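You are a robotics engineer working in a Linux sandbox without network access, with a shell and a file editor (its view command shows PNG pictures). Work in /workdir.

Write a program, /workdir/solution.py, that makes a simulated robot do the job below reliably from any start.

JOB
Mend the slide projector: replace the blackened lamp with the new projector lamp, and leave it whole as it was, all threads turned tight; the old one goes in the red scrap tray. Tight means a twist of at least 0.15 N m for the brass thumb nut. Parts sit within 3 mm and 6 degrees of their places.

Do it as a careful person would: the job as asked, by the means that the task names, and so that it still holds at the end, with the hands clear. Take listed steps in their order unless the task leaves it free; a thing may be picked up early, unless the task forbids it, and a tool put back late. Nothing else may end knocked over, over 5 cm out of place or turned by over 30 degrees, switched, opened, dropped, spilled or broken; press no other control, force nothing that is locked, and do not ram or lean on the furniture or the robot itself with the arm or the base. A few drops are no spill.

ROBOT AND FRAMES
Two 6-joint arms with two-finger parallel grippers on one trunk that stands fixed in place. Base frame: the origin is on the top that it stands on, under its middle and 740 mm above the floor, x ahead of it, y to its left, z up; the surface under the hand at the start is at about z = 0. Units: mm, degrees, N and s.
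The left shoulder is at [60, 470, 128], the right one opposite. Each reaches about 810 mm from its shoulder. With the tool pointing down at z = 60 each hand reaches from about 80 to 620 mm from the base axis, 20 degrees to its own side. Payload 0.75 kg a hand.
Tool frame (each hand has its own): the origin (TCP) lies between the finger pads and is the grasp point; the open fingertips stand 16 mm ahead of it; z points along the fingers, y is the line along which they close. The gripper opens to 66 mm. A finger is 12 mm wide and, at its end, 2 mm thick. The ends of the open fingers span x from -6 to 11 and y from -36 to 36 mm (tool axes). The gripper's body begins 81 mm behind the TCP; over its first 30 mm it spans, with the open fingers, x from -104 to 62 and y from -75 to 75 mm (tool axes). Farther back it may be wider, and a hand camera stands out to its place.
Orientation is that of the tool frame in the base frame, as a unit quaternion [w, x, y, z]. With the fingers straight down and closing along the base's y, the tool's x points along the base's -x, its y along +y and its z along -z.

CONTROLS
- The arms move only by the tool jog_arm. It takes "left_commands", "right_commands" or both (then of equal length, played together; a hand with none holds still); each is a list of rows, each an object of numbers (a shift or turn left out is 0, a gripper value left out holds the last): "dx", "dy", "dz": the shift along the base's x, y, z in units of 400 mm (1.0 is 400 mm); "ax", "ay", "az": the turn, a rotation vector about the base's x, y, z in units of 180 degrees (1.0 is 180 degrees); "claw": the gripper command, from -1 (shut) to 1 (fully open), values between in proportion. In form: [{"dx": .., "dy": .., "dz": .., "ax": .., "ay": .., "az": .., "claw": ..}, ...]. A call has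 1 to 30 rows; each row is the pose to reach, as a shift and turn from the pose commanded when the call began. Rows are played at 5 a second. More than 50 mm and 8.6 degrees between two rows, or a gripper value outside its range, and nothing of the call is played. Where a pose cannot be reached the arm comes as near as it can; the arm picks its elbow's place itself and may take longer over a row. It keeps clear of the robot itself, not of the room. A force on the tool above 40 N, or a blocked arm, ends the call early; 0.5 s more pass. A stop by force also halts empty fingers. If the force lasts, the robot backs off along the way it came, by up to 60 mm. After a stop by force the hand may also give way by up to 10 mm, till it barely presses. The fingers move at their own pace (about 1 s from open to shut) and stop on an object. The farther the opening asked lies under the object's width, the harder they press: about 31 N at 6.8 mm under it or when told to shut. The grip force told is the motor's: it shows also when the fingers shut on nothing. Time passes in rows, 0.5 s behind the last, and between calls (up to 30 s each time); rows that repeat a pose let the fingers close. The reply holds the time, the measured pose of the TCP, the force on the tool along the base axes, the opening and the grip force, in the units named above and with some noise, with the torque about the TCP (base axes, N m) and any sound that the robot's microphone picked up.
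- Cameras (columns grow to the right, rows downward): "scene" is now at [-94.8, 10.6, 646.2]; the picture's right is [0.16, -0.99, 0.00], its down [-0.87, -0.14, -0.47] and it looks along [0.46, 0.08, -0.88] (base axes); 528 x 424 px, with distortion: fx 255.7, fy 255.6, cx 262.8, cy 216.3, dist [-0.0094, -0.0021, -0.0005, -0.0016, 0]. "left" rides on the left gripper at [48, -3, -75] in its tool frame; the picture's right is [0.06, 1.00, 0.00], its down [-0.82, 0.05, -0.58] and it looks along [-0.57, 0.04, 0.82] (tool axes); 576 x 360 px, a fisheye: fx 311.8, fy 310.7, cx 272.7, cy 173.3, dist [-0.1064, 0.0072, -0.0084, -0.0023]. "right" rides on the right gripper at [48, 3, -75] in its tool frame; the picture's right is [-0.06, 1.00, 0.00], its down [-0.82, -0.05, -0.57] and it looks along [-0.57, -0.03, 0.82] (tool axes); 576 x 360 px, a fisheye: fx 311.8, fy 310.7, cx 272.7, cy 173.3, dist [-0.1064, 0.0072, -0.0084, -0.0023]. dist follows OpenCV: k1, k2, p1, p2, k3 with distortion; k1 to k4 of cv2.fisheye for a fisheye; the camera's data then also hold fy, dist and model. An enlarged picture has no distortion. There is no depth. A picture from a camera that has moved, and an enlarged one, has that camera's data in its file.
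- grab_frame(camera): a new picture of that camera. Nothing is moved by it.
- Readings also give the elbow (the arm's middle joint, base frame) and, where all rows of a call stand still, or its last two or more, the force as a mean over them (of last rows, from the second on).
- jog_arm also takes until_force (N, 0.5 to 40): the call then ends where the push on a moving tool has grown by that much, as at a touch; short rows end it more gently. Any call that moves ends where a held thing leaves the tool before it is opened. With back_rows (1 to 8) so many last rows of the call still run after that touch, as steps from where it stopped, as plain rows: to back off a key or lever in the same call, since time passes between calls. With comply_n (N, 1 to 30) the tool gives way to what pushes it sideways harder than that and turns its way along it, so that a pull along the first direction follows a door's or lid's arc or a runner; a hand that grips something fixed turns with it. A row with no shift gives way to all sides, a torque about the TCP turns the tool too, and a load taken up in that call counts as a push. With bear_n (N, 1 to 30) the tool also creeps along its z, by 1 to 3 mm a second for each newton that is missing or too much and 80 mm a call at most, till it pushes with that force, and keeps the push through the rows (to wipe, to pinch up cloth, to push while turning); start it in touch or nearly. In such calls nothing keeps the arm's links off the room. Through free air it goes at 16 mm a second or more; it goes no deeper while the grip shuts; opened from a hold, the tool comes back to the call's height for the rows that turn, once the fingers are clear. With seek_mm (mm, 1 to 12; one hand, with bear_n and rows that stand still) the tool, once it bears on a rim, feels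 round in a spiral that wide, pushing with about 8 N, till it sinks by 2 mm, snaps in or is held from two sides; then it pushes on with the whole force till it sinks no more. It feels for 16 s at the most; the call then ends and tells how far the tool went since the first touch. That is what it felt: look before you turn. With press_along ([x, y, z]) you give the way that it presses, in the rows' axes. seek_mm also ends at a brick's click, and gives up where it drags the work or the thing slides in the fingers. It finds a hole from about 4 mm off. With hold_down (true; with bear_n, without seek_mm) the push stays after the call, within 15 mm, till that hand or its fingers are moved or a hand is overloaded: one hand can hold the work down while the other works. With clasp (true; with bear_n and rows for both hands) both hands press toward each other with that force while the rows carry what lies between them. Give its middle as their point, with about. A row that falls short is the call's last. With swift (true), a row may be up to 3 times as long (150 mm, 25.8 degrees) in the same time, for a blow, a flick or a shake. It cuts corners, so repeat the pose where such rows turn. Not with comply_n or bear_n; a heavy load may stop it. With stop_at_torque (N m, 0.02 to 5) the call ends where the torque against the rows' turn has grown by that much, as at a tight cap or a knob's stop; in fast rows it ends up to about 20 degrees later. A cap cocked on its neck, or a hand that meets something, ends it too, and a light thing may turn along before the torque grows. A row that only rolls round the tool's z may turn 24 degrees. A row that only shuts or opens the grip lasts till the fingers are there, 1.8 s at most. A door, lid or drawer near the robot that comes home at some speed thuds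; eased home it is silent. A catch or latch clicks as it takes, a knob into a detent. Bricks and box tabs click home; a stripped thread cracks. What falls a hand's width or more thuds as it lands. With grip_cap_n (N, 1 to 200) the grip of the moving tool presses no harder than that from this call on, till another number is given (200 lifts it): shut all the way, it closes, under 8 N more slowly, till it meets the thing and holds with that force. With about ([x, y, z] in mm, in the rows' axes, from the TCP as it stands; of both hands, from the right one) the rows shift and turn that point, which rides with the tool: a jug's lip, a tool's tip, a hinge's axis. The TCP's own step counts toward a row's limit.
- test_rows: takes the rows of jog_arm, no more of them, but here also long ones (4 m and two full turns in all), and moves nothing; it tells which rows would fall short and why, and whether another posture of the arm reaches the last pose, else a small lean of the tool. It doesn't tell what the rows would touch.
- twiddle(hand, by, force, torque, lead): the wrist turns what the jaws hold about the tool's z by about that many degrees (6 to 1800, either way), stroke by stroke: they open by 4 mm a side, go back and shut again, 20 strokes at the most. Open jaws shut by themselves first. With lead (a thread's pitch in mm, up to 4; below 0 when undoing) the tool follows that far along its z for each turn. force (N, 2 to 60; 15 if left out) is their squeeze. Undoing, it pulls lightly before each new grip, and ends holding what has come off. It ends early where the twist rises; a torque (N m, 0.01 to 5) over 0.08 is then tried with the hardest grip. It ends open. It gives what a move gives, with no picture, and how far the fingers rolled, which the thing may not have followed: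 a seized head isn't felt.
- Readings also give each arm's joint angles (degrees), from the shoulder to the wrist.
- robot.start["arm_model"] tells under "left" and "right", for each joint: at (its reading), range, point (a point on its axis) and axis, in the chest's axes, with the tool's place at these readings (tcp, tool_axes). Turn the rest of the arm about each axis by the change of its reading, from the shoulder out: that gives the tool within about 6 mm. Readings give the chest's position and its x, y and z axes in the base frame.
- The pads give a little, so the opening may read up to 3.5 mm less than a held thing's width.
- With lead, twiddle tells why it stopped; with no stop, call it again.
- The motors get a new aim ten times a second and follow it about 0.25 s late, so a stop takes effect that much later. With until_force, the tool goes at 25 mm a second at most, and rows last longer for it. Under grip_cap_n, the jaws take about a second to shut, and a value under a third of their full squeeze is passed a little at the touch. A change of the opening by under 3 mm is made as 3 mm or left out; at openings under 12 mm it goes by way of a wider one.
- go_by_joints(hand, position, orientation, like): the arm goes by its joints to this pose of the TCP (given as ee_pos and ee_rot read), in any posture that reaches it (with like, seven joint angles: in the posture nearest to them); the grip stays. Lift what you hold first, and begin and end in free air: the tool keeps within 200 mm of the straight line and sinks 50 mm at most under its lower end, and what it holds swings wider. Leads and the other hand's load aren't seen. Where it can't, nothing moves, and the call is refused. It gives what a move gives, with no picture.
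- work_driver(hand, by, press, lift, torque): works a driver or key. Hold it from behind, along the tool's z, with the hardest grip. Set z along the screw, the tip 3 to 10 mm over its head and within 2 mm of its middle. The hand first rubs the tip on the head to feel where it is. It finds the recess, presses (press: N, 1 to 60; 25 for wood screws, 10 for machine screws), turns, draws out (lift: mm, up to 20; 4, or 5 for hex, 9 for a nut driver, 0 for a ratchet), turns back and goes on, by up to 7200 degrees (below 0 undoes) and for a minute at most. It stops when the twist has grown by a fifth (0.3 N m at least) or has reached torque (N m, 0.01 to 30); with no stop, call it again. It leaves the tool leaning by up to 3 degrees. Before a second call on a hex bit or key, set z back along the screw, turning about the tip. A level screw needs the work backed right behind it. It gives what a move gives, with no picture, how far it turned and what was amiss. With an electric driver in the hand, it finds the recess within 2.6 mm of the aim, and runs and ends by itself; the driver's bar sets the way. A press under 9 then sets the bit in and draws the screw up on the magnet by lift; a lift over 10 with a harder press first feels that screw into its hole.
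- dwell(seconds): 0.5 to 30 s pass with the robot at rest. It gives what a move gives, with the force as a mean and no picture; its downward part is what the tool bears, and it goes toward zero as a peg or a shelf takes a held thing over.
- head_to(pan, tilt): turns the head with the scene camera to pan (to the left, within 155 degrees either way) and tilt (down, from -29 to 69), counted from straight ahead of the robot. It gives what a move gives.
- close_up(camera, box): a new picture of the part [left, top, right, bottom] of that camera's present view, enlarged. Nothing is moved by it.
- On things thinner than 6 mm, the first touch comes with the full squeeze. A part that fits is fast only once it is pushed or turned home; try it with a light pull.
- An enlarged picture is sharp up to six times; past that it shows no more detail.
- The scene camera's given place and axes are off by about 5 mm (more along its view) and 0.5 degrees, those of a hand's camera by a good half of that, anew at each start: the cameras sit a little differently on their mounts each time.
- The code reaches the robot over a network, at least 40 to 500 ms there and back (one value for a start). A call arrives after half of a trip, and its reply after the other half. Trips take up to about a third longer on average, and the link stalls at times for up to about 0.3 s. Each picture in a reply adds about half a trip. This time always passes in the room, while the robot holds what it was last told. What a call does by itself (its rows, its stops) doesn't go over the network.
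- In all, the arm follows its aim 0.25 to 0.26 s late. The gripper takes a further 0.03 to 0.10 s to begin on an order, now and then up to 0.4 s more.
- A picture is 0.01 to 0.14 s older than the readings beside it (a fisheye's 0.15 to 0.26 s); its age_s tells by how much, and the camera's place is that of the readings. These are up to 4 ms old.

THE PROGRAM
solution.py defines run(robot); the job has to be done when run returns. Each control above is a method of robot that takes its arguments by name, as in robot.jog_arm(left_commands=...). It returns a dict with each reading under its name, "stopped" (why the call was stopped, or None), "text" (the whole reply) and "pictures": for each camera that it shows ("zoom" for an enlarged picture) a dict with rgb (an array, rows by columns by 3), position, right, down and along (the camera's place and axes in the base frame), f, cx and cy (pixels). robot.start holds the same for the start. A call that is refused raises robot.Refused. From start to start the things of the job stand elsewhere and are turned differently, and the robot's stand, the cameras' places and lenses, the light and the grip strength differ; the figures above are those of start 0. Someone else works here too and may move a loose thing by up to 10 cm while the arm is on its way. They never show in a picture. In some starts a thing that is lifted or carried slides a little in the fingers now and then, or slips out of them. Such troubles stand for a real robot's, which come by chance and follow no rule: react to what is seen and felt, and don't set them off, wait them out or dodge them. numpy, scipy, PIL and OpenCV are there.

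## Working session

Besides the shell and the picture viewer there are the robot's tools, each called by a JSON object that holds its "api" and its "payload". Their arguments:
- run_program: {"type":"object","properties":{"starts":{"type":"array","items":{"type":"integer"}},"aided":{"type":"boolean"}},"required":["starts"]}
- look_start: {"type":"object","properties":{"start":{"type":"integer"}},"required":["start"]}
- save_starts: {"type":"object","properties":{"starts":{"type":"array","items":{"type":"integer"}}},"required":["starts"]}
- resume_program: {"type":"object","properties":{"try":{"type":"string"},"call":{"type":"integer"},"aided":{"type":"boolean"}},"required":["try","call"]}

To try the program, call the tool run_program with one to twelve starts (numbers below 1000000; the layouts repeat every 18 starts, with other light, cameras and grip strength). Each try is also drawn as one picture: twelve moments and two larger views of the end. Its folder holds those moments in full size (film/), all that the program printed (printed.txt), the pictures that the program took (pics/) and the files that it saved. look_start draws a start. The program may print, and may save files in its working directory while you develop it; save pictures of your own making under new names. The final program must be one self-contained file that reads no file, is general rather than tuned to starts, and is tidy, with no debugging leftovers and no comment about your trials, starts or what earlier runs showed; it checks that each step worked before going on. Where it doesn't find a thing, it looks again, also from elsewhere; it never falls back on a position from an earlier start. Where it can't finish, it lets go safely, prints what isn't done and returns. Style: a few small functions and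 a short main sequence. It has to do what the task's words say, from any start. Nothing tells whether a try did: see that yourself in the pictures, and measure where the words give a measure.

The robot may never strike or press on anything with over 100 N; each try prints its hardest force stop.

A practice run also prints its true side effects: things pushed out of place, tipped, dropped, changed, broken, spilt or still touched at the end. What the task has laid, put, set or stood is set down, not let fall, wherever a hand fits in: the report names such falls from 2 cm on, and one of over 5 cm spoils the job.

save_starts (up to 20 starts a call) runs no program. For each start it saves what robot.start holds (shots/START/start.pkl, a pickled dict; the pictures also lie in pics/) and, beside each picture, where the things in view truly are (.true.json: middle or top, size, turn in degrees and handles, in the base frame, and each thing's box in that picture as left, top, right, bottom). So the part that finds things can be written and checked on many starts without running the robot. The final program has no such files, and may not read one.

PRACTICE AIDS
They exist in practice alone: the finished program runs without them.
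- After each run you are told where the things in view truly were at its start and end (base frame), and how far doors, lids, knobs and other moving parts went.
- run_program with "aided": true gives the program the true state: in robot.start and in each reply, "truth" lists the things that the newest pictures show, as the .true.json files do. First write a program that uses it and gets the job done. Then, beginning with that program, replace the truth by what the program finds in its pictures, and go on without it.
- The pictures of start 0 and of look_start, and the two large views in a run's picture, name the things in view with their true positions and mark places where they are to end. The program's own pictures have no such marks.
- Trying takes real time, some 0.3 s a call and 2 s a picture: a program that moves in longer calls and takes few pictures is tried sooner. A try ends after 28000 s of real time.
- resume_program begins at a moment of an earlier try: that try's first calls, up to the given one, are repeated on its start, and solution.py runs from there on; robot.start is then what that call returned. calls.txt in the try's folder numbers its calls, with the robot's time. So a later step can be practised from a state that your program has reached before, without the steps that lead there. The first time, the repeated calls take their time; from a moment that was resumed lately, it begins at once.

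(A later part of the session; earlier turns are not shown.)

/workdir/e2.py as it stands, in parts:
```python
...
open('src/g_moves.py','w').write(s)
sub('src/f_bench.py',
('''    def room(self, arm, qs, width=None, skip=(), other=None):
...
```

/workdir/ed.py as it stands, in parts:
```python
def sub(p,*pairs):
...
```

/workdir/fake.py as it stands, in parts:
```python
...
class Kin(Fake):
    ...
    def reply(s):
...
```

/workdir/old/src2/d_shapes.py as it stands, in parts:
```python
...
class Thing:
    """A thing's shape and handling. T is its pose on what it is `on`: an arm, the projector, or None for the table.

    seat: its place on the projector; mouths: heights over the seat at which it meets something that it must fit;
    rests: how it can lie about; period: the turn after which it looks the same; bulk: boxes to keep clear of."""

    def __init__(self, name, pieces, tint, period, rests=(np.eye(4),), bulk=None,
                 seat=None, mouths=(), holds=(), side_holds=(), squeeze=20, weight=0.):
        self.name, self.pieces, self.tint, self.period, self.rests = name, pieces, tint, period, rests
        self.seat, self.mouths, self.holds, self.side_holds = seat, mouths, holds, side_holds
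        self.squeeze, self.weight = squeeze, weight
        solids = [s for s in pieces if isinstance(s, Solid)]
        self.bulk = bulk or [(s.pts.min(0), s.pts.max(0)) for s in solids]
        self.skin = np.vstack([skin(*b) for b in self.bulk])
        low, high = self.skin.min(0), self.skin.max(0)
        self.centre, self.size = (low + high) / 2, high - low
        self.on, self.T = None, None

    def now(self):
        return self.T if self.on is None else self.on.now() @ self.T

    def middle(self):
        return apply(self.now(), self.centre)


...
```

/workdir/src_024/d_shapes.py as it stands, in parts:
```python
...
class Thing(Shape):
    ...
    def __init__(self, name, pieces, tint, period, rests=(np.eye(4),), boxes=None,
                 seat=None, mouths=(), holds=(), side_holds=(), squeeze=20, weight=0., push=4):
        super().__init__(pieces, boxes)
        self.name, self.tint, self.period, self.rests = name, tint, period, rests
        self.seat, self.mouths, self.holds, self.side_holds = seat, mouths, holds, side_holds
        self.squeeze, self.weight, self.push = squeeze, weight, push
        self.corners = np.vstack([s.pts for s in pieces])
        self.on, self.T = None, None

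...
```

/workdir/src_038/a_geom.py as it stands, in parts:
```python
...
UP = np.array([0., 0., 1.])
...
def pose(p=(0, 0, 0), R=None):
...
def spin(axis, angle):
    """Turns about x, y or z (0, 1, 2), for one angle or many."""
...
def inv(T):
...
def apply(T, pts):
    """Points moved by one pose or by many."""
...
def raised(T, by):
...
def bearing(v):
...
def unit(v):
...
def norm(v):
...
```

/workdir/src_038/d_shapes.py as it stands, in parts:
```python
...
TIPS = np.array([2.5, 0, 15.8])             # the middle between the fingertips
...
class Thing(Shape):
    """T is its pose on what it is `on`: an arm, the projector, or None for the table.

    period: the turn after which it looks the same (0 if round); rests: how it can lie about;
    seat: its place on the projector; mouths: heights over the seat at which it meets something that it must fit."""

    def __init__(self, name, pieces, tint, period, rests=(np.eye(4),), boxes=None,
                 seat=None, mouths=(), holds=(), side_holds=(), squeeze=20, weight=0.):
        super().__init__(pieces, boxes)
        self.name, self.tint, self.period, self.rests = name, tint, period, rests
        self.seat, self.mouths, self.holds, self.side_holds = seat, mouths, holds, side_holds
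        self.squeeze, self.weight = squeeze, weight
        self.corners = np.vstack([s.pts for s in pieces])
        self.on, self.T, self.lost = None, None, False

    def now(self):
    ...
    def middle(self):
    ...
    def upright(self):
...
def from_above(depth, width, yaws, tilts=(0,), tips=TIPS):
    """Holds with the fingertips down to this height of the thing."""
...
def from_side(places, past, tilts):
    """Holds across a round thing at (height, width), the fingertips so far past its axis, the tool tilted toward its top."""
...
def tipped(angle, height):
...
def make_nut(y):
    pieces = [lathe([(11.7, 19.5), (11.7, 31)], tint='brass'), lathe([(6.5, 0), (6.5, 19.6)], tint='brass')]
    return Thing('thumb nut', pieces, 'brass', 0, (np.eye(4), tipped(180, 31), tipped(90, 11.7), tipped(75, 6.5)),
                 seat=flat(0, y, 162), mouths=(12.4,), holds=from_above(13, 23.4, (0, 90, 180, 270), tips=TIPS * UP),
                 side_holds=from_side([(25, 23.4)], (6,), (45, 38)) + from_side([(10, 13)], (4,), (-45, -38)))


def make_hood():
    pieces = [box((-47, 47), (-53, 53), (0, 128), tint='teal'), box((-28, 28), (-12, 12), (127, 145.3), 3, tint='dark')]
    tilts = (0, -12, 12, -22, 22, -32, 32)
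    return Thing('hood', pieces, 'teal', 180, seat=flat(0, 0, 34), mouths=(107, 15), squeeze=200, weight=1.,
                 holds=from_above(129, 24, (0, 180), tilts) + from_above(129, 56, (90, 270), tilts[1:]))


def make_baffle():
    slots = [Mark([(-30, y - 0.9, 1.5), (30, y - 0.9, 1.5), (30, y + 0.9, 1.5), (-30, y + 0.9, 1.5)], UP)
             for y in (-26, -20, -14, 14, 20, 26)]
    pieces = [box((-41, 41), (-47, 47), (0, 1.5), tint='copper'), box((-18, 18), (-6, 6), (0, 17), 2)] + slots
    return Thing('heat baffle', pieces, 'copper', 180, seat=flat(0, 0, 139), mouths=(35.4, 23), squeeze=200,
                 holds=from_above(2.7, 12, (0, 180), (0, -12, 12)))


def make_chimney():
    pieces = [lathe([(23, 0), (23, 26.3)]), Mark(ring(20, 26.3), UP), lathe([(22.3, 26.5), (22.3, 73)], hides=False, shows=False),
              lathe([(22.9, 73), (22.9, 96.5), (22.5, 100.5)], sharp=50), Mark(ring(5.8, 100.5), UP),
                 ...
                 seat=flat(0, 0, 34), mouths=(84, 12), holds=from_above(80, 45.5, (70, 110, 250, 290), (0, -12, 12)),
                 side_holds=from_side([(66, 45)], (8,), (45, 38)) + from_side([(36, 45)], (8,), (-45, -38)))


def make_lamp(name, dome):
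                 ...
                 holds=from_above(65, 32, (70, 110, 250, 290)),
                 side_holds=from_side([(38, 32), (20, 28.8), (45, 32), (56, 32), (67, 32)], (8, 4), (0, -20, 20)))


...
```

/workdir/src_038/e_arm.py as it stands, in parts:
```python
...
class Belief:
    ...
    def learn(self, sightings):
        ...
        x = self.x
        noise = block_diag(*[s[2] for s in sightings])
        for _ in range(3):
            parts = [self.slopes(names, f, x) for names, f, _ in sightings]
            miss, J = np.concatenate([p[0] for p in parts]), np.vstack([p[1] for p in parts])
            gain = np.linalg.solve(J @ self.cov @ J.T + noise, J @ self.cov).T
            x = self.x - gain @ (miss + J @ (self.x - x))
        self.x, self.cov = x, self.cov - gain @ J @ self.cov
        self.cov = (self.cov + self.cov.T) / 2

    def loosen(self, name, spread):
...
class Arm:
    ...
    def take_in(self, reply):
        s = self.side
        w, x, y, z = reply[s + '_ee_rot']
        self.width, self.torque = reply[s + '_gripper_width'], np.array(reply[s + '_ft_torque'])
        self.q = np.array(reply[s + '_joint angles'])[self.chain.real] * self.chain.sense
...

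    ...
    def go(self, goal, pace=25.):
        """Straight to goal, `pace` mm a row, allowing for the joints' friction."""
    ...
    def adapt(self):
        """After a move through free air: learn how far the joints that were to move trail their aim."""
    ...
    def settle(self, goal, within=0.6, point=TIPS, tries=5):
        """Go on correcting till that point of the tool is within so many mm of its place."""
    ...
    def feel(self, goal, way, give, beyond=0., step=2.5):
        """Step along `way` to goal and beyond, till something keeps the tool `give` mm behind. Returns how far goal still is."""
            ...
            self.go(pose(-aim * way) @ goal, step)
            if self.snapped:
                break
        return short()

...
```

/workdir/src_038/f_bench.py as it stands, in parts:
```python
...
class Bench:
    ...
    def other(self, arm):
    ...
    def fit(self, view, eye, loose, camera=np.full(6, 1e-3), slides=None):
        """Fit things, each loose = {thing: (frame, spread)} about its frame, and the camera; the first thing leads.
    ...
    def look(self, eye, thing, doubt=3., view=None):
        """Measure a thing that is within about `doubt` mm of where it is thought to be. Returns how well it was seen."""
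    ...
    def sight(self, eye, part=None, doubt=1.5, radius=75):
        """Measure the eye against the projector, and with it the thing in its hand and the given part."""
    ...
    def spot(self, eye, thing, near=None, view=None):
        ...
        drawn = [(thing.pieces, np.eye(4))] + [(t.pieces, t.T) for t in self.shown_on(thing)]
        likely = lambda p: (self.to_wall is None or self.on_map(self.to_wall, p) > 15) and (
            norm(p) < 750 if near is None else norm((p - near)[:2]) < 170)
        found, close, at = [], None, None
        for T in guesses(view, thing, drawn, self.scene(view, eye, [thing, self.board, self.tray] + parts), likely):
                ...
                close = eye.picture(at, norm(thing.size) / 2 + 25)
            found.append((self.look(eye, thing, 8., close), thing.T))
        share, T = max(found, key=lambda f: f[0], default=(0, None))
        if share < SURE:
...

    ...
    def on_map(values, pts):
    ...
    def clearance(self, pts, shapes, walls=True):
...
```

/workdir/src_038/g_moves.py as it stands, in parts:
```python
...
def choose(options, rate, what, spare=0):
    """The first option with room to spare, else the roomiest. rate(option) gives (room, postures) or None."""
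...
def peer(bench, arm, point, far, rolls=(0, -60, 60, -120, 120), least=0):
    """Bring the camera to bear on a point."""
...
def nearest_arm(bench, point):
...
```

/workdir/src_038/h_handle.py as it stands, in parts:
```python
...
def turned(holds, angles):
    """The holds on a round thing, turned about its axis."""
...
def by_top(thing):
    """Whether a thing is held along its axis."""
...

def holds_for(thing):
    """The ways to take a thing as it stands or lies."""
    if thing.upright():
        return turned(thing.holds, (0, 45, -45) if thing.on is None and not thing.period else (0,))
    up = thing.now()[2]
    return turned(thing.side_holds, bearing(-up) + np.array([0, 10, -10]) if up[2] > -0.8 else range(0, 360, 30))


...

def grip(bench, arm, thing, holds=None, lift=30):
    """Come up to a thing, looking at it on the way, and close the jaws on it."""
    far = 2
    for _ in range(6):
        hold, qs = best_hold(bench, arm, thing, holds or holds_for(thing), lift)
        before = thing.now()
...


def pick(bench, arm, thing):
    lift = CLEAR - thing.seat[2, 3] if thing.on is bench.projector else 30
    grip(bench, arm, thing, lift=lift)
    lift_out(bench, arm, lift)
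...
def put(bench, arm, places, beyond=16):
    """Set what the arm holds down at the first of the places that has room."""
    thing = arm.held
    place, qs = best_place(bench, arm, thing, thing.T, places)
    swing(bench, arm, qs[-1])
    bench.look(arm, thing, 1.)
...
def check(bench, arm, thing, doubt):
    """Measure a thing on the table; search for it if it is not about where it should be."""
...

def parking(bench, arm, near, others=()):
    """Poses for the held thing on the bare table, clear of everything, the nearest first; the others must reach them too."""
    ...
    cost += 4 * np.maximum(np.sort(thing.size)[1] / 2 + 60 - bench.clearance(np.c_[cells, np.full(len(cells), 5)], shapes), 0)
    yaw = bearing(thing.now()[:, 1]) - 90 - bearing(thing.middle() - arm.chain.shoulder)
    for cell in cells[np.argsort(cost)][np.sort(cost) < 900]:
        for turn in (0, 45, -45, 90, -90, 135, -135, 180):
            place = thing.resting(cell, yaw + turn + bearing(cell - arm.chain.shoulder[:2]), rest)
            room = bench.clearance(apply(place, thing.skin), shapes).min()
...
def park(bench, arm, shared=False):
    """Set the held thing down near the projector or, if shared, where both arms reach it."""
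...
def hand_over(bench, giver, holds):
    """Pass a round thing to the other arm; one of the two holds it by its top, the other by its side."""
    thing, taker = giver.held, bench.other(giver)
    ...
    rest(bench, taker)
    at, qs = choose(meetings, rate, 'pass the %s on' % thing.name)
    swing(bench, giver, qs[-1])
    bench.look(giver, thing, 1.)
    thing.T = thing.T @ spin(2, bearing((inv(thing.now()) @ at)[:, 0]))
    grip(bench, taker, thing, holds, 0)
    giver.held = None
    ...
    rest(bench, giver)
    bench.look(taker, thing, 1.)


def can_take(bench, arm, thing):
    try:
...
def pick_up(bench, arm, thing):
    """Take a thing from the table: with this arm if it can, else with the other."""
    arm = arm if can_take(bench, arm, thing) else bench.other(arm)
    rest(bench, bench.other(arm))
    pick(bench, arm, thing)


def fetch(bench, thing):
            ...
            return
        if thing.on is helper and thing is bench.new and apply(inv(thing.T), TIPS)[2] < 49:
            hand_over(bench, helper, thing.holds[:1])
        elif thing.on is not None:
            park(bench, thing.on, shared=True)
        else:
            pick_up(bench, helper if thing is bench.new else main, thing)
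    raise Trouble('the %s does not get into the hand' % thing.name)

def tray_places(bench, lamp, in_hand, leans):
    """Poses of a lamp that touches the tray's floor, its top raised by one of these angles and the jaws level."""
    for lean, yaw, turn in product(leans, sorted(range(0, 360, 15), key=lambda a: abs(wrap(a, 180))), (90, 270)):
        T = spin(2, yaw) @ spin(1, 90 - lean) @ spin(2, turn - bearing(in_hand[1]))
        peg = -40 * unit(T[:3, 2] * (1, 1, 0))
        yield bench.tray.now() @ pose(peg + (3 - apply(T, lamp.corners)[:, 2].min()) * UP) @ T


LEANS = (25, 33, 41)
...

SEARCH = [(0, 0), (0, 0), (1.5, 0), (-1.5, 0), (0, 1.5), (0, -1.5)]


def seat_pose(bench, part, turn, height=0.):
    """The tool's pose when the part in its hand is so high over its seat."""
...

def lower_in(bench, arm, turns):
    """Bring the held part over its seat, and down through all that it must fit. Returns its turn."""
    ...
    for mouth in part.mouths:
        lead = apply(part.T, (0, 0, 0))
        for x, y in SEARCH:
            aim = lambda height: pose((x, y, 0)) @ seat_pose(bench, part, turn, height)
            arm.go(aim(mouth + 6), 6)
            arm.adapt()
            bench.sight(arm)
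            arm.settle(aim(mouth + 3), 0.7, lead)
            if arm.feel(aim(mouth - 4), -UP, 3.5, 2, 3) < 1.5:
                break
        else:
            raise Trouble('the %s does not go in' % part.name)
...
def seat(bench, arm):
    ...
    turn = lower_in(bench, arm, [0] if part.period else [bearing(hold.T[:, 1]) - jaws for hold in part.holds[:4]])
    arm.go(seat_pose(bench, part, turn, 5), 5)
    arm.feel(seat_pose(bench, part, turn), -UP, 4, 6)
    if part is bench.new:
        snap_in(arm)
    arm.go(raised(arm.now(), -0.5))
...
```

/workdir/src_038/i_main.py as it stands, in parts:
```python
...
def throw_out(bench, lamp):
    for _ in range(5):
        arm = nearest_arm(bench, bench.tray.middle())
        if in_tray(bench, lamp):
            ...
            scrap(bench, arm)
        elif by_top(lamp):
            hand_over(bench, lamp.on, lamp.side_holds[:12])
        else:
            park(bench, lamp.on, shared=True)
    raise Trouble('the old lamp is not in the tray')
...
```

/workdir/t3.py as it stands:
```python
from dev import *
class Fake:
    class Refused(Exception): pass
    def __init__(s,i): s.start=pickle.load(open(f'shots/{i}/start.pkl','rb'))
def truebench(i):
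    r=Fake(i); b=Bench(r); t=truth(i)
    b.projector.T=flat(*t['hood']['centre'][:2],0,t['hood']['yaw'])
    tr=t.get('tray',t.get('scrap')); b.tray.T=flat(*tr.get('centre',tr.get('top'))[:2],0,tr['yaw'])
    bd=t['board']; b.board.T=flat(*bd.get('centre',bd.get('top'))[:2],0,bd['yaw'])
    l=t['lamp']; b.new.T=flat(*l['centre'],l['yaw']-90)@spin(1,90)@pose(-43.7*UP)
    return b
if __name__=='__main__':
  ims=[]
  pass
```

View /workdir/runs/038_start200020/film.png

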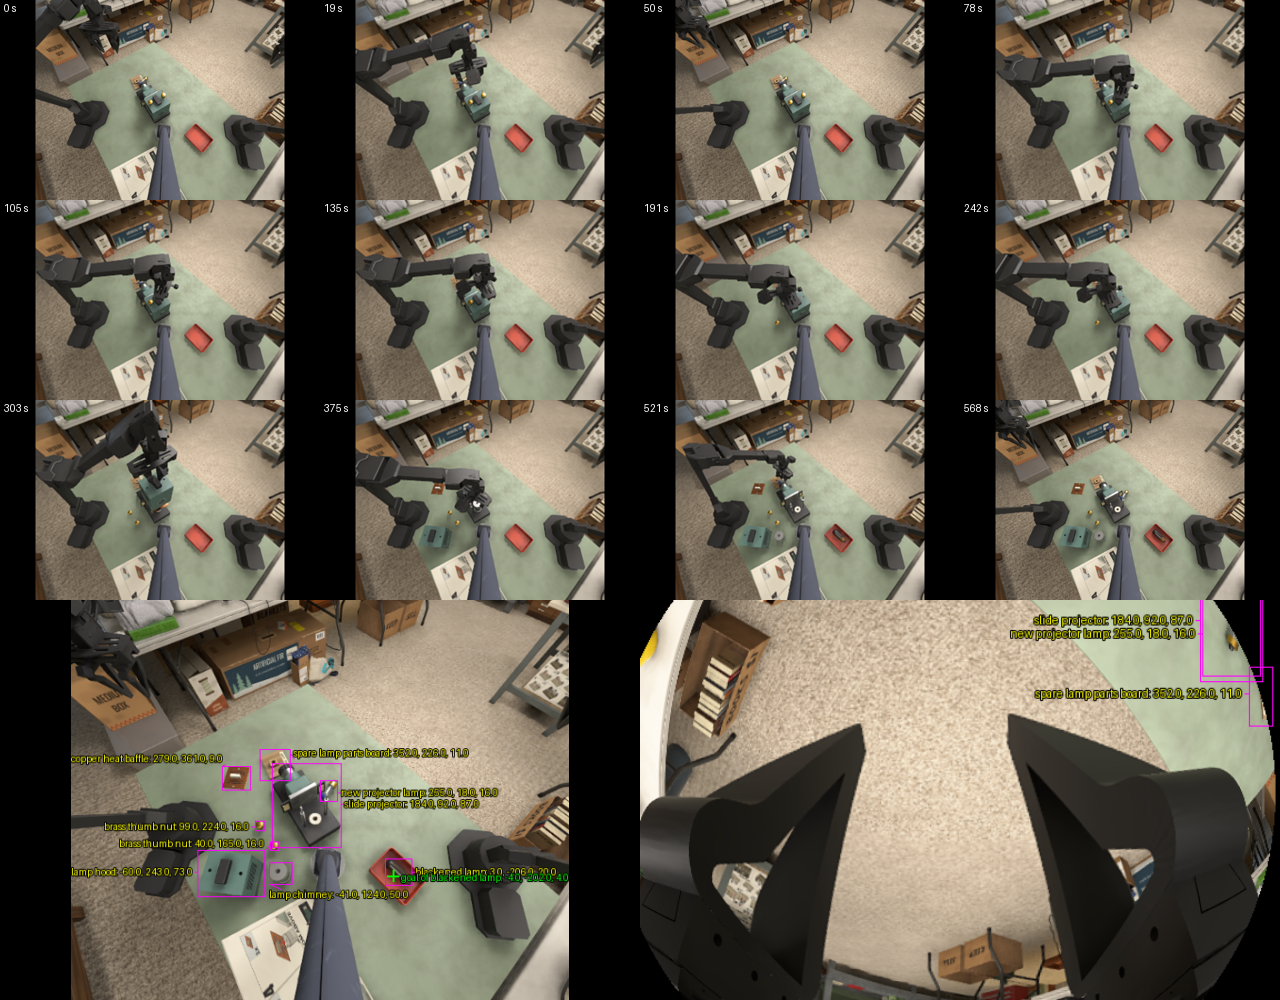

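```bash
cd /workdir && awk '/STEP 7/,/STEP 8/' runs/038_start200020/log.txt | cut -c1-210 | tail -n +48 | head -40;  awk '/STEP 11/,/STEP 12/' runs/038_start200023/log.txt | cut -c1-200 | grep 'FIT\|->\|PRINT\|grasp' | head -30; grep 'STEP\|PRINT' runs/038_start200023/log.txt | tail -12 | cut -c1-150
```

```text
542.0 l go<feel<put B[345.3  -6.5  21.4] ln[-0.1 -0.1] j6 12 lag[-0.9 -0.4  3.5  0.3] F[2.9, -5.5, 7.6] Mz0.01 w30.2/28.9  
543.1 l go<feel<put B[345.4  -6.4  21.4] ln[-0.1 -0.1] j6 12 lag[-1.  -0.2  2.1 -0.1] F[-0.1, 0.0, 6.9] Mz-0.1 w30.2/29.2  
544.2 l go<put<park B[345.4  -6.3  21.3] ln[0.1 0. ] j6 12 lag[ 0.  -2.4  6.3 -0.1] F[1.1, 0.2, 4.6] Mz-0.03 w30.2/29.0  
545.5 l jaws<let_go<put B[344.9  -5.4  17.3] ln[0.1 0.1] j6 12 lag[ 0.5 -3.3 10.3  0.1] F[2.1, -2.2, 1.7] Mz-0.05 w44.3/0.1  
547.4 l go<let_go<put B[345.1  -5.1  55.2] ln[0.  0.2] j6 12 lag[ 1.3 -5.7 27.2 -0. ] F[0.7, 0.0, -2.9] Mz-0.04 w44.3/0.1  
  FIT64 l look<check<park 0.95 n314 0.1s  | new lamp 0.97 [-0.  -0.1 -3.   0.9  0.1  0.1]
   -> new lamp [340.5  -1.1  15. ] axis [-0.67  0.74  0.01] yaw 96 err [-1.5  0.1  1. ] tilt [90]
550.6 l swing<swing<rest B[280.7 466.3 342.7] ln[ 5.3 -2.8] j6 -0 lag F[4.1, -1.3, 3.6] Mz0.07 w44.3/0.1  
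551.7 r jaws<grip<pick B[ 288.3 -475.2  347.8] ln[ 7.1 -2.2] j6 -0 lag[ 0.  -0.2  3.6  0.1] F[-0.2, 0.0, 0.0] Mz0.02 w44.4/0.0  
553.2 r swing<swing<reach B[ 199.8 -476.8  394.1] ln[ 7.4 -2.1] j6 0 lag F[-0.3, -2.6, -4.6] Mz0.08 w44.4/0.0  
555.6 r swing<swing<reach B[326.1 -40.7 195.5] ln[-0.5  0.6] j6 -104 lag F[-6.0, -9.0, -3.9] Mz0.11 w44.4/0.1  
557.0 r swing<swing<reach B[345.8  -8.5  82.1] ln[-0.7  0.2] j6 -104 lag F[-0.6, 1.4, 2.6] Mz-0.08 w44.4/0.1  
  FIT65 r look<measure<grip 0.08 n366 1.4s  | new lamp 0.09 [-17.1  -6.1   1.8  -0.    0.    5.5]
   -> new lamp [340.5  -1.1  15. ] axis [-0.67  0.74  0.01] yaw 96 err [-85.5  19.1   1. ] tilt [90]
561.0 r swing<swing<rest B[327.4 -39.2 190.9] ln[-0.8 -0.1] j6 -104 lag F[-0.7, -0.8, -2.4] Mz0.05 w44.4/0.2  
563.5 r swing<swing<rest B[ 198.8 -475.5  392. ] ln[ 7.2 -2.1] j6 -1 lag F[1.7, 1.5, 4.2] Mz-0.05 w44.4/0.0  
564.9 r swing<swing<rest B[ 287.  -474.1  344.8] ln[ 6.5 -2.3] j6 -0 lag F[1.2, 0.6, 3.1] Mz-0.07 w44.4/0.0  
  FIT66 h look<spot<find 0.66 n32 0.4s  | new lamp 0.75 [ 2.   0.4  0.3 -0.2 -0.5 -1.7]
   -> new lamp [196.1  49.8  18.3] axis [ 0.9  -0.43  0.01] yaw -23 err [ 58.9 -31.8  -2.3] tilt [90]
  FIT67 h look<spot<find 0.53 n45 0.8s  | new lamp 0.64 [ 9.1  1.8  1.4  0.1 -0.3 -1.3]
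   -> new lamp [192.5  33.4  18. ] axis [1. 0. 0.] yaw 0 err [ 62.5 -15.4  -2. ] tilt [90]
  FIT68 h look<spot<find 0.61 n38 0.4s  | new lamp 0.68 [-4.6 -1.8 -0.6  0.4  0.4 -1.8]
   -> new lamp [209.8  67.4  18. ] axis [ 0.67 -0.74  0.  ] yaw -48 err [ 45.2 -49.4  -2. ] tilt [90]
  FIT69 h look<spot<find 0.58 n36 0.5s  | new lamp 0.69 [-9.5 -5.4 -1.3 -2.2 -0.7 -2.3]
   -> new lamp [223.7  72.5  18. ] axis [ 0.31 -0.95  0.  ] yaw -72 err [ 31.3 -54.5  -2. ] tilt [90]
PRINT Trouble: there is no room to take the new lamp choose<best_hold<grip<pick<pick_up<fetch<put_on
PRINT Trouble: there is no room to take the new lamp choose<best_hold<grip<pick<pick_up<fetch<put_on
PRINT Trouble: there is no room to take the new lamp choose<best_hold<grip<pick<pick_up<fetch<put_on
PRINT Trouble: there is no room to take the new lamp choose<best_hold<grip<pick<pick_up<fetch<put_on
PRINT Trouble: there is no room to take the new lamp choose<best_hold<grip<pick<pick_up<fetch<put_on
CHECKPOINT 7 calls 352 False
===== STEP 8 draw_back [] t 564.9 cpu 58
  FIT84 l look<measure<grip 0.82 n175 0.2s  | thumb nut 0.76 [ 0.6 -0.6 -0.6 -0.5 -0.3 -1. ]
   -> thumb nut [140.1  99.4  15.8] axis [-0.    0.02  1.  ] yaw 124 err [-0.1  2.6  0.2] tilt [0, 0]
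  FIT85 l look<measure<grip 0.85 n237 0.0s  | thumb nut 0.69 [-0.2  0.5 -0.7  0.3  0.2  0.1]
   -> thumb nut [139.9 100.   15.1] axis [0.   0.01 1.  ] yaw 124 err [0.1 2.  0.9] tilt [0, 0]
768.2 l jaws<grasp<grip B[139.1 100.7  29. ] ln[-0.2 -0.8] j6 -156 lag[ 3.  -3.4  9.4  0.1] F[0.7, -5.1, 0.0] Mz-0.04 w22.7/19.1  
769.2 l jaws<grasp<grip B[139.1 100.8  29. ] ln[-0.2 -0.8] j6 -156 lag[ 3.  -3.5  9.4  0.1] F[0.7, -5.1, 1.5] Mz-0.03 w22.7/18.7  
  FIT86 l look<lift_out<pick 0.84 n262 0.0s  | thumb nut 0.66 [ 0.4  0.4 -0.6  0.3 -0.2 -0.1]
   -> thumb nut [140.3 100.4  44.9] axis [0.   0.01 1.  ] yaw 125 inhand [-1.1 -0.2 13.1] [-0.01  0.01 -1.  ] err [0.7 2.6 0.1] tilt [0, 0]
  FIT87 l look<lower_in<screw_on 0.86 n259 0.1s  | thumb nut 0.69 [-0.  -0.  -0.   0.1 -0.1 -0.1]
   -> thumb nut [329.5  43.7 200.6] axis [ 0. -0.  1.] yaw 101 inhand [-1.2 -0.1 13. ] [-0.01  0.01 -1.  ] err [0.5 3.3 0.4] tilt [0, 1]
  FIT88 l sight<lower_in<screw_on 0.82 n829 0.1s cam [-0.5  0.2 -0.5 -0.   0.1 -0.1] | thumb nut 0.84 [ 0.  -0.   0.   0.   0.2 -0.1] | hood 1.00 [-0.  -0.5 -0.2 -0.  -0.   0.1]
  FIT89 l sight<misfit<misfit 0.84 n652 0.1s cam [-0.2  0.  -0.1  0.1  0.   0. ] | thumb nut 0.96 [ 0.  -0.1  0.2 -0.1  0.3  0. ] | hood 0.89 [ 0.2 -0.   0.   0.   0.  -0.2]
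MISFIT thumb nut [0.5 0.3] [ 0.11  0.03  0.45 -0.2  -0.28  0.02] err [0.3 3.9 0. ] tilt [0, 0]
===== STEP 11 put_on ['thumb nut'] t 753.7 cpu 25
===== STEP 12 put_on ['thumb nut'] t 898.2 cpu 27
PRINT Trouble: there is no room to put the thumb nut down choose<best_place<put<park<fetch<put_on
PRINT Trouble: there is no room to put the thumb nut down choose<best_place<put<park<fetch<put_on
PRINT Trouble: there is no room to put the thumb nut down choose<best_place<put<park<fetch<put_on
PRINT Trouble: there is no room to put the thumb nut down choose<best_place<put<park<fetch<put_on
PRINT Trouble: there is no room to put the thumb nut down choose<best_place<put<park<fetch<put_on
===== STEP 13 park [''] t 973.5 cpu 72
PRINT Trouble: there is no room to put the thumb nut down choose<best_place<put<park
PRINT Trouble: there is no room to put the thumb nut down choose<best_place<put<park
===== STEP 14 draw_back [] t 1107.1 cpu 120
PRINT Not done: fit the thumb nut, draw back 
```

```bash
cd /workdir && awk '/STEP 12/,/STEP 13/' runs/038_start200023/log.txt | cut -c1-200 | head -42 | grep -v 'go<'; grep CHECKPOINT runs/038_start2000{19,20,23}/log.txt | grep ' 6 \| 11 '; cat fake.py | head -80; cat xdrop.py
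```

```text
===== STEP 12 put_on ['thumb nut'] t 898.2 cpu 27
900.0 l jaws<grip<pick P[  0.5  37.2 225.5] ln[0.2 0.5] j6 117 lag[ 0.3 -1.6 11.1 -0.7] F[-5.8, 9.9, -5.3] Mz-0.04 w37.4/0.0  
902.6 l swing<swing<reach B[188.4 205.  164.5] ln[-0.7 -0.6] j6 158 lag F[2.6, -4.0, 1.0] Mz-0.02 w37.4/0.0  
903.8 l swing<swing<reach B[200.2 180.1  90.5] ln[-0.6 -0.5] j6 159 lag F[0.9, -0.3, 2.0] Mz0.01 w37.4/0.1  
  FIT90 l look<measure<grip 0.36 n165 1.4s  | thumb nut 0.32 [-24.5   4.4   1.3  -0.    0.2  -0.2]
   -> thumb nut [200.9 180.4  16.2] axis [0.01 0.   1.  ] yaw 93 err [-71.9 -27.4  -5.2] tilt [81, 0]
  FIT91 l look<spot<find 0.81 n126 0.2s  | thumb nut 0.94 [ 1.1  0.2  2.3  0.5 -0.9  3.8]
   -> thumb nut [133.1 149.5  14. ] axis [0.96 0.27 0.02] yaw 29 err [-1.1  2.5 -2. ] tilt [90, 0]
  FIT92 l look<spot<find 0.47 n139 1.3s  | thumb nut 0.56 [ 3.6  0.8 -3.3 -2.2  4.6  0.1]
   -> thumb nut [137.1 151.5  15.5] axis [ 0.  0. -1.] yaw 180 err [-5.1  0.5 -3.5] tilt [90, 0]
  FIT93 l look<spot<find 0.39 n117 1.3s  | thumb nut 0.58 [-0.5  1.3 -0.8 -0.   0.3 -0.1]
   -> thumb nut [143.1 149.5  15.5] axis [0. 0. 1.] yaw 0 err [-11.1   2.5  -3.5] tilt [90, 0]
  FIT94 l look<spot<find 0.37 n118 0.9s  | thumb nut 0.51 [ 0.7  0.3 -1.8 -1.   0.1  0.4]
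   -> thumb nut [139.5 156.1  11.7] axis [-0.1  -0.99  0.  ] yaw -96 err [-7.5 -4.1  0.3] tilt [90, 0]
911.9 l jaws<grip<pick B[199.9 180.6  88.6] ln[-0.9 -0.2] j6 159 lag[ 1.4 -1.1  2.5  0. ] F[0.3, -1.1, 2.5] Mz0.03 w27.4/0.0  
913.3 l swing<swing<reach B[187.4 204.  161.8] ln[-1.2 -0.2] j6 158 lag F[0.1, 0.9, -3.5] Mz0.04 w27.4/0.0  
916.9 l swing<swing<reach B[ 90.  154.3 155.1] ln[35.9 11.6] j6 -43 lag F[2.6, 4.8, -0.7] Mz0.03 w27.4/0.1  
918.2 l swing<swing<reach B[ 82.4 135.7  68.6] ln[34.8 10. ] j6 -43 lag F[-0.7, -1.0, 2.3] Mz-0.02 w27.4/0.1  
  FIT95 l look<measure<grip 0.81 n233 0.2s  | thumb nut 0.78 [-4.8 -1.2  1.3 -0.9 -0.3  0.2]
   -> thumb nut [128.3 148.3  15.3] axis [0.96 0.28 0.02] yaw -18 err [ 3.7  3.7 -3.3] tilt [90, 0]
920.1 l jaws<grip<pick B[ 81.9 135.6  67.7] ln[34.8 10. ] j6 -43 lag[ 0.5 -0.7  2.1  0.1] F[0.1, -1.0, 2.1] Mz-0.02 w27.4/0.1  
  FIT96 l look<measure<grip 0.79 n297 0.0s  | thumb nut 0.72 [ 1.   0.3 -0.3  1.3  0.4 -0.2]
   -> thumb nut [129.3 148.6  15.1] axis [0.96 0.27 0.02] yaw 48 err [ 2.7  3.4 -3.1] tilt [90, 0]
930.8 l jaws<grasp<grip B[115.2 144.9  22.6] ln[34.3 10.7] j6 -42 lag[ 2.  -2.1  7.1  0.3] F[-0.3, 0.6, -0.5] Mz-0.09 w13.0/19.4  
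931.8 l jaws<grasp<grip B[115.2 145.1  22.7] ln[34.4 10.8] j6 -42 lag[ 2.  -2.3  7.   0.2] F[0.9, -0.7, 0.2] Mz-0.09 w13.0/18.8  
  FIT97 l look<lift_out<pick 0.86 n235 0.0s  | thumb nut 0.74 [-0.2 -0.4  1.9 -0.   3.4 -0.1]
   -> thumb nut [130.9 151.   42.2] axis [0.96 0.27 0.07] yaw 31 inhand [ 1.4  0.3 11.9] [0.82 0.   0.57] err [ 1.1  3.  -1.2] tilt [90, 0]
PRINT Trouble: there is no room to put the thumb nut down choose<best_place<put<park<fetch<put_on
PRINT Trouble: there is no room to put the thumb nut down choose<best_place<put<park<fetch<put_on
PRINT Trouble: there is no room to put the thumb nut down choose<best_place<put<park<fetch<put_on
runs/038_start200019/log.txt:CHECKPOINT 6 calls 270 True
runs/038_start200020/log.txt:CHECKPOINT 6 calls 295 True
runs/038_start200023/log.txt:CHECKPOINT 6 calls 286 True
runs/038_start200023/log.txt:CHECKPOINT 11 calls 600 True
"""Kinematic dry run of the planner on the saved layouts."""
from t3 import *
import dev,traceback
class Kin(Fake):
    def __init__(s,i):
        super().__init__(i); s.n=0; s.b=None
        s.ch={k:Chain(s.start,k) for k in('left','right')}
        s.q={k:np.array(s.start[k+'_joint angles'])[s.ch[k].real]*s.ch[k].sense for k in s.ch}
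        s.aim={k:s.ch[k].tool(s.q[k]) for k in s.ch}; s.w={k:66. for k in s.ch}; s.swings=0
    def reply(s):
        r={'stopped':None,'text':'snap'}; s.n+=1
        for k,c in s.ch.items():
            T=c.tool(s.q[k]); x,y,z,w=Rotation.from_matrix(T[:3,:3]).as_quat()
            r.update({k+'_ee_pos':T[:3,3],k+'_ee_rot':[w,x,y,z],k+'_force':[0,0,0],k+'_ft_torque':[0,0,0],k+'_gripper_width':s.w[k],k+'_joint angles':np.insert(s.q[k]*c.sense,2,0)})
        return r
    def jog_arm(s,**kw):
        k='left' if 'left_commands' in kw else 'right'; rows=kw[k+'_commands']; A=s.aim[k]; prev=np.zeros(6)
        assert 1<=len(rows)<=30
        for r in rows:
            v=np.array([r['dx']*400,r['dy']*400,r['dz']*400,r['ax']*180,r['ay']*180,r['az']*180])
            assert norm((v-prev)[:3])<50; prev=v
            s.aim[k]=moved(A,v); s.q[k]=s.ch[k].near(s.aim[k],s.q[k]);  s.q[k]=s.ch[k].near(s.aim[k],s.q[k])
            if 'claw' in r: s.w[k]=max((r['claw']+1)*33,s.want if r['claw']==-1 else 0)
        return s.reply()
    def go_by_joints(s,hand,position,orientation,like):
        s.q[hand]=np.array(like)[s.ch[hand].real]*s.ch[hand].sense; s.aim[hand]=s.ch[hand].tool(s.q[hand]); s.swings+=1; return s.reply()
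G=dev.__dict__
og=Arm.grasp
def grasp(a,t,w): a.robot.want=w; return og(a,t,w)
Arm.grasp=grasp
Arm.adapt=lambda a:None
of=Arm.feel
Arm.feel=lambda a,goal,way,give,beyond=0,step=0:(a.go(goal),0)[1]
Bench.look=lambda *a,**k:1.
Bench.sight=lambda *a,**k:None
Bench.sight_fingers=lambda *a,**k:None
Bench.spot=lambda *a,**k:True
Head.wide=lambda h:h.lens
G['tighten']=lambda *a:1
osn=spin_nut
def sn(arm,nut,by,**k): osn(arm,nut,by,**k); return True
G['spin_nut']=sn
oc=choose; LOG=[]
def choose_(options,rate,what):
    n=[0]; best=[-99]
    def r(o):
        n[0]+=1; x=rate(o)
        if x: best[0]=max(best[0],x[0])
        return x
    try: return oc(options,r,what)
    finally:
        if -99<best[0]<0 and n[0]>8: LOG.append(f'{what[:24]}:{n[0]}/{best[0]:.0f}')
G['choose']=choose_
ow=way
def way_(b,a,e,want,trials):
    t=time.time(); r=ow(b,a,e,want,trials)
    if r and want<7: LOG.append(f'way{want}/{len(r)}/{time.time()-t:.0f}s')
    return r
G['way']=way_
def dry(i,draw=False):
    r=Kin(i); r.want=23.4; tb=truebench(i); b=Bench(r)
    for a in b.arms: a.lag.gains[:]=0
    for t,u in zip(b.things,tb.things): t.T=u.T
    t0=time.time(); LOG.clear(); im=None
    try:
        for what,f,args in steps_of(b):
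            r.want=23.4; f(b,*args)
            if f is throw_out or (f is take_off and args[0] is b.chimney): im=plan_picture(b)
        res='ok'
    except Trouble as e: print(''.join(traceback.format_tb(e.__traceback__)[-3:])); res=f'FAIL {what}: {e}'; im=plan_picture(b)
    print(i,b.main.side,res,'calls',r.n,'swings',r.swings,'t',round(time.time()-t0),[l for l in LOG],flush=True)
    return im
def plan_picture(b):
    im=cv2.resize(np.dstack([b.to_wall==0,b.bare>0,b.bare*0]).astype(np.uint8)*100,None,fx=3,fy=3,interpolation=0)
    def dr(s,T,c):
        for lo,hi in s.boxes:
            p=(apply(T,list(product(*zip(lo,hi))))[:,:2]-CORNER)/CELL*3+1
            cv2.polylines(im,[cv2.convexHull(p[:,::-1].round().astype(np.int32))],True,c,1)
    for s,T in b.reserved: dr(s,T,(90,90,90))
    for s,T in b.stand: dr(s,T,(0,0,255))

RNG = np.random.default_rng(OPT_SEED)
def truth_of(bench, thing):
    r = bench.robot.grab_frame(camera='scene')
    key = {'heat baffle':'baffle','new lamp':'new','old lamp':'blackened','thumb nut':'nut'}.get(thing.name, thing.name)
    return [(x['centre'], x['yaw'], x['tilt']) for x in r['truth'] if key in x['name']]
def drop_now(bench, arm, toward):
    v = unit(toward * (1, 1, 0)) * RNG.uniform(5, 30)
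    rows = [dict(dx=v[0] * i / 400, dy=v[1] * i / 400, claw=(arm.width + 8) / 33 - 1 if i > 1 else -1) for i in (1, 2, 3)]
    thing = arm.release(None); at = thing.middle()
    r = bench.robot.jog_arm(**{arm.side + '_commands': rows})
    arm.take_in(r); arm.aim = moved(arm.aim, np.r_[3 * v, 0, 0, 0])
    arm.jaws(0)
    log('DROP', thing.name, at.round(), 'v', v.round(), [l for l in r['text'].split('\n') if 'heard' in l])
    thing.T = moved(thing.T, np.r_[3 * v, 0, 0, 0])
    lose(thing)
def drop_test(bench, thing, state):
    arm = bench.main
    rest(bench, bench.other(arm))
    if state:
        log('TRUTH', thing.name, truth_of(bench, thing), 'believed', thing.middle().round(), thing.now()[:3, 2].round(2))
    fetch(bench, thing)
    if not state:
        state.append(1)
        q = arm.posture(seat_pose(bench, thing, 0 if thing.period else bearing(thing.holds[0].T[:, 1]) - bearing(thing.T[1]), CLEAR - thing.seat[2, 3]))
        for f in RNG.uniform(0.25, 0.75, 30):
            mid = arm.q + (q - arm.q) * f + LIFTS[0]
            if bench.room(arm, mid) > 10: break
        swing(bench, arm, mid)
        drop_now(bench, arm, bench.projector.now()[:3, 3] - thing.middle())
    if thing is bench.new:
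        put_on(bench, thing)
    else:
        park(bench, arm)
    log('TESTOK', thing.name)
def guarded(bench, thing):
    if not attempt(bench, drop_test, (thing, []), 4):
        with suppress(Exception): draw_back(bench)
        log('TESTFAIL', thing.name, truth_of(bench, thing)); thing.lost = False
        give_up(bench)
_so = steps_of
def steps_of(b): return _so(b)[:7] + [('p', guarded, (eval('b.' + n),)) for n in OPT_THINGS.split()]
```

```bash
cd /workdir && cat > /tmp/e1.py <<'EOF'
from ed import sub
sub('src/d_shapes.py',
('''    seat: its place on the projector; mouths: heights over the seat at which it meets something that it must fit."""''',
 '''    seat: its place on the projector; mouths: heights over the seat at which it meets something that it must fit;
    holds, side_holds: how to take it as it stands and as it lies; odd_holds: how else to get it out of a tight place."""'''),
('holds=(), side_holds=(), squeeze=20','holds=(), side_holds=(), odd_holds=(), squeeze=20'),
('''        self.seat, self.mouths, self.holds, self.side_holds = seat, mouths, holds, side_holds
        self.squeeze, self.weight = squeeze, weight
''','''        self.seat, self.mouths, self.squeeze, self.weight = seat, mouths, squeeze, weight
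        self.holds, self.side_holds, self.odd_holds = holds, side_holds, odd_holds
'''),
('tipped(90, 11.7), tipped(75, 6.5))','tipped(75, 6.5), tipped(90, 11.7))'),
('''side_holds=from_side([(25, 23.4)], (6,), (45, 38)) + from_side([(10, 13)], (4,), (-45, -38)))''',
 '''side_holds=from_side([(25, 23.4)], (5,), (45, 38)),
                 odd_holds=from_side([(25, 23.4)], (5,), (0, 20, -20, 45)) + from_side([(10, 13)], (4,), (-45, -38)))'''),
('''from_above(129, 56, (90, 270), tilts[1:]))''','''from_above(129, 56, (90, 270), tilts[1:]),
                 odd_holds=from_above(129, 24, (0, 180), (-40, 40)) + from_above(129, 56, (90, 270), (-40, 40)))'''),
('''holds=from_above(2.7, 12, (0, 180), (0, -12, 12)))''','''holds=from_above(2.7, 12, (0, 180), (0, -12, 12)),
                 odd_holds=from_above(2.7, 12, (0, 180), (-40, 40)) + from_above(2.7, 36, (90, 270), (-40, 40)))'''),
('''side_holds=from_side([(66, 45)], (8,), (45, 38)) + from_side([(36, 45)], (8,), (-45, -38)))''',
 '''side_holds=from_side([(66, 45)], (8,), (45, 38)),
                 odd_holds=from_side([(60, 45)], (8,), (0, 20, 45)) + from_side([(36, 45)], (8,), (-20, -45, -38)))'''),
('''(8, 4), (0, -20, 20)))''','''(8, 4), (0, -20, 20)),
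                 odd_holds=from_side([(38, 32), (20, 28.8), (67, 32)], (6,), (-35, 35, -50, 50)))'''),
)
sub('src/e_arm.py',
('''        self.width, self.torque = reply[s + '_gripper_width'], np.array(reply[s + '_ft_torque'])''',
 '''        self.width, self.bearing, self.torque = reply[s + '_gripper_width'], reply[s + '_force'][2], np.array(reply[s + '_ft_torque'])'''.replace('self.bearing','self.push')),
('''            if self.snapped:
                break''','''            if self.snapped or self.push > 15:
                break'''),
)
sub('src/f_bench.py',
('''        likely = lambda p: (self.to_wall is None or self.on_map(self.to_wall, p) > 15) and (
            norm(p) < 750 if near is None else norm((p - near)[:2]) < 170)
''','''        taken = [(t, t.now()) for t in (self.projector, self.hood) if t is not thing and t.on is None and t.T is not None]
        likely = lambda p: self.clearance(p[None], taken)[0] > 5 and (norm(p) < 750 if near is None else norm((p - near)[:2]) < 170)
'''),
('''            found.append((self.look(eye, thing, 8., close), thing.T))
''','''            found.append((self.look(eye, thing, 8., close) * likely(thing.middle()), thing.T))
'''))
sub('src/h_handle.py',
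('''def holds_for(thing):
    """The ways to take a thing as it stands or lies."""
    if thing.upright():
        return turned(thing.holds, (0, 45, -45) if thing.on is None and not thing.period else (0,))
    up = thing.now()[2]
    return turned(thing.side_holds, bearing(-up) + np.array([0, 10, -10]) if up[2] > -0.8 else range(0, 360, 30))
''','''def suited(thing, holds, turns):
    """Holds on a round thing on the table: at all these turns if it stands, from above if it lies."""
    if thing.period or thing.on:
        return holds
    up = thing.now()[2]
    return turned(holds, turns if abs(up[2]) > 0.8 else bearing(-up) + np.array([0, 10, -10]))


def usual_holds(thing):
    return suited(thing, thing.holds if thing.upright() else thing.side_holds, (0, 45, -45))


def odd_holds(thing):
    return suited(thing, thing.odd_holds, range(0, 360, 30))
'''),
('def grip(bench, arm, thing, holds=None, lift=30):','def grip(bench, arm, thing, holds_for, lift):'),
('holds or holds_for(thing), lift)','holds_for(thing), lift)'),
('''def pick(bench, arm, thing):''','''def pick(bench, arm, thing, holds_for=usual_holds):'''),
('grip(bench, arm, thing, lift=lift)','grip(bench, arm, thing, holds_for, lift)'),
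('''def parking(bench, arm, near, others=()):''','''def leaning(lamp, in_hand, lean, turn=270):
    """The pose of a lamp that touches the level 0, its top raised by that angle and the jaws level."""
    T = spin(1, 90 - lean) @ spin(2, turn - bearing(in_hand[1]))
    return raised(T, -apply(T, lamp.corners)[:, 2].min())


def laid(bench, thing):
    """How a held thing can be left on the table."""
    if thing in (bench.old, bench.new) and by_top(thing):
        return leaning(thing, thing.T, 33)
    return thing.rests[0 if thing.T[2, 2] < -0.5 else -1]


def parking(bench, arm, near, others=()):'''),
('''    thing = arm.held
    rest = np.eye(4) if thing.T[2, 2] < -0.5 else thing.rests[-1]
''','''    thing, lie = arm.held, laid(bench, arm.held)
'''),
('''    yaw = bearing(thing.now()[:, 1]) - 90 - bearing(thing.middle() - arm.chain.shoulder)
''','''    yaw = bearing(thing.now()[:, 1]) - 90 - bearing(thing.middle() - arm.chain.shoulder) if lie[2, 2] > 0.9 else 90
'''),
('arm.chain.shoulder[:2]), rest)','arm.chain.shoulder[:2]), lie)'),
('''one of the two holds it by its top, the other by its side."""''','''one holds it by its top, the other by its side. Tells whether there was a way."""'''),
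('''    at, qs = choose(meetings, rate, 'pass the %s on' % thing.name)
''','''    try:
        at, qs = choose(meetings, rate, 'pass the %s on' % thing.name)
    except Trouble:
        return False
'''),
('grip(bench, taker, thing, holds, 0)','grip(bench, taker, thing, lambda _: holds, 0)'),
('''    bench.look(taker, thing, 1.)
''','''    bench.look(taker, thing, 1.)
    return True
'''),
('def can_take(bench, arm, thing):','def can_take(bench, arm, thing, holds_for=usual_holds):'),
('''    """Take a thing from the table: with this arm if it can, else with the other."""
    arm = arm if can_take(bench, arm, thing) else bench.other(arm)
    rest(bench, bench.other(arm))
    pick(bench, arm, thing)
''','''    """Take a thing from the table: with this arm if it can, else with the other. If neither can, look at it again."""
    for holds_for, taker in product((usual_holds, odd_holds), (arm, bench.other(arm))):
        if can_take(bench, taker, thing, holds_for):
            rest(bench, bench.other(taker))
            return pick(bench, taker, thing, holds_for)
    look_over(bench, nearest_arm(bench, thing.middle()), thing)
'''),
('''        if thing.on is helper and thing is bench.new and apply(inv(thing.T), TIPS)[2] < 49:
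            hand_over(bench, helper, thing.holds[:1])
        elif thing.on is not None:
            park(bench, thing.on, shared=True)
        else:
            pick_up(bench, helper if thing is bench.new else main, thing)
''','''        if thing.on is None:
            pick_up(bench, helper if thing is bench.new else main, thing)
        elif thing is not bench.new:
            park(bench, thing.on, shared=thing.on is helper)
        elif thing.on is main or apply(inv(thing.T), TIPS)[2] > 49 or not hand_over(bench, helper, thing.holds[:1]):
            park(bench, thing.on, shared=True)
'''),
('''    """Poses of a lamp that touches the tray's floor, its top raised by one of these angles and the jaws level."""
''','''    """Poses of a lamp that leans on the tray's floor at one of these angles."""
'''),
('''        T = spin(2, yaw) @ spin(1, 90 - lean) @ spin(2, turn - bearing(in_hand[1]))
        peg = -40 * unit(T[:3, 2] * (1, 1, 0))
        yield bench.tray.now() @ pose(peg + (3 - apply(T, lamp.corners)[:, 2].min()) * UP) @ T
''','''        yield bench.tray.now() @ spin(2, yaw) @ pose((-40, 0, 3)) @ leaning(lamp, in_hand, lean, turn)
'''),
('''    rest(bench, bench.other(arm))
    peer(bench, arm, tray.middle(), 230)
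    check(bench, arm, tray, 8.)
    put(bench, arm, tray_places(bench, lamp, lamp.T, LEANS if by_top(lamp) else (0,)), 6)
    peer(bench, arm, tray.middle(), 230)
    check(bench, arm, tray, 8.)
''','''    look_over(bench, arm, tray)
    put(bench, arm, tray_places(bench, lamp, lamp.T, LEANS if by_top(lamp) else (0,)), 6)
    look_over(bench, arm, tray)
'''),
('''def leaning(''','''def look_over(bench, arm, thing):
    rest(bench, bench.other(arm))
    peer(bench, arm, thing.middle(), 230)
    check(bench, arm, thing, 8.)


def leaning('''),
('''SEARCH = [(0, 0), (0, 0), (1.5, 0), (-1.5, 0), (0, 1.5), (0, -1.5)]


''',''),
('''def lower_in(bench, arm, turns):''','''def work_in(bench, arm, goal):
    """Feel down to goal; if the held part catches, slide it to and fro under a light push. Tells whether it got there."""
    short = arm.feel(goal, -UP, 3.5, 2, 3)
    for way in (0, 180, 90, 270, 45, 225, 135, 315):
        if short < 1.5:
            break
        arm.go(pose(3 * (bench.projector.now() @ spin(2, way))[:3, 0]) @ raised(goal, short - 3.5), 1.2)
        short = arm.now()[2, 3] - goal[2, 3]
    return short < 1.5


def lower_in(bench, arm, turns):'''),
('''        lead = apply(part.T, (0, 0, 0))
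        for x, y in SEARCH:
            aim = lambda height: pose((x, y, 0)) @ seat_pose(bench, part, turn, height)
            arm.go(aim(mouth + 6), 6)
            arm.adapt()
            bench.sight(arm)
            arm.settle(aim(mouth + 3), 0.7, lead)
            if arm.feel(aim(mouth - 4), -UP, 3.5, 2, 3) < 1.5:
                break
''','''        for _ in range(3):
            arm.go(seat_pose(bench, part, turn, mouth + 6), 6)
            arm.adapt()
            bench.sight(arm)
            arm.settle(seat_pose(bench, part, turn, mouth + 3), 0.7, part.T[:3, 3])
            if work_in(bench, arm, seat_pose(bench, part, turn, mouth - 4)):
                break
'''),
('''    arm.go(seat_pose(bench, part, turn, 5), 5)
''','''    arm.go(seat_pose(bench, part, turn, 5), 5)
    if part is bench.hood:
        work_in(bench, arm, seat_pose(bench, part, turn, 0.5))
'''),
)
sub('src/i_main.py',
('''        elif by_top(lamp):
            hand_over(bench, lamp.on, lamp.side_holds[:12])
        else:
''','''        elif not (by_top(lamp) and hand_over(bench, lamp.on, lamp.side_holds[:12])):
'''),('for _ in range(5):\n        arm = nearest','for _ in range(8):\n        arm = nearest'))
EOF
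python3 /tmp/e1.py && grep -n "holds_for\|can_take" src/*.py | cut -c1-140; sed -n '80,120p' fake.py
```

```text
src/h_handle.py:62:def grip(bench, arm, thing, holds_for, lift):
src/h_handle.py:66:        hold, qs = best_hold(bench, arm, thing, holds_for(thing), lift)
src/h_handle.py:91:def pick(bench, arm, thing, holds_for=usual_holds):
src/h_handle.py:93:    grip(bench, arm, thing, holds_for, lift)
src/h_handle.py:228:def can_take(bench, arm, thing, holds_for=usual_holds):
src/h_handle.py:230:        return best_hold(bench, arm, thing, holds_for(thing), 30, other=[])
src/h_handle.py:237:    for holds_for, taker in product((usual_holds, odd_holds), (arm, bench.other(arm))):
src/h_handle.py:238:        if can_take(bench, taker, thing, holds_for):
src/h_handle.py:240:            return pick(bench, taker, thing, holds_for)
src/h_handle.py:273:    qs += [(arm, taken[1]) for arm in bench.arms for taken in [can_take(bench, arm, bench.new)] if taken]
    for s,T in b.stand: dr(s,T,(0,0,255))
    for t in b.known(): dr(t,t.now(),(255,255,0) if t.on is None and t.seat is not None else (255,255,255))
    return im[::-1,::-1][30:-50,40:-40]
if __name__=='__main__':
    ims=[dry(int(i)) for i in sys.argv[2:]]
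    sheet(ims,sys.argv[1],5)
```

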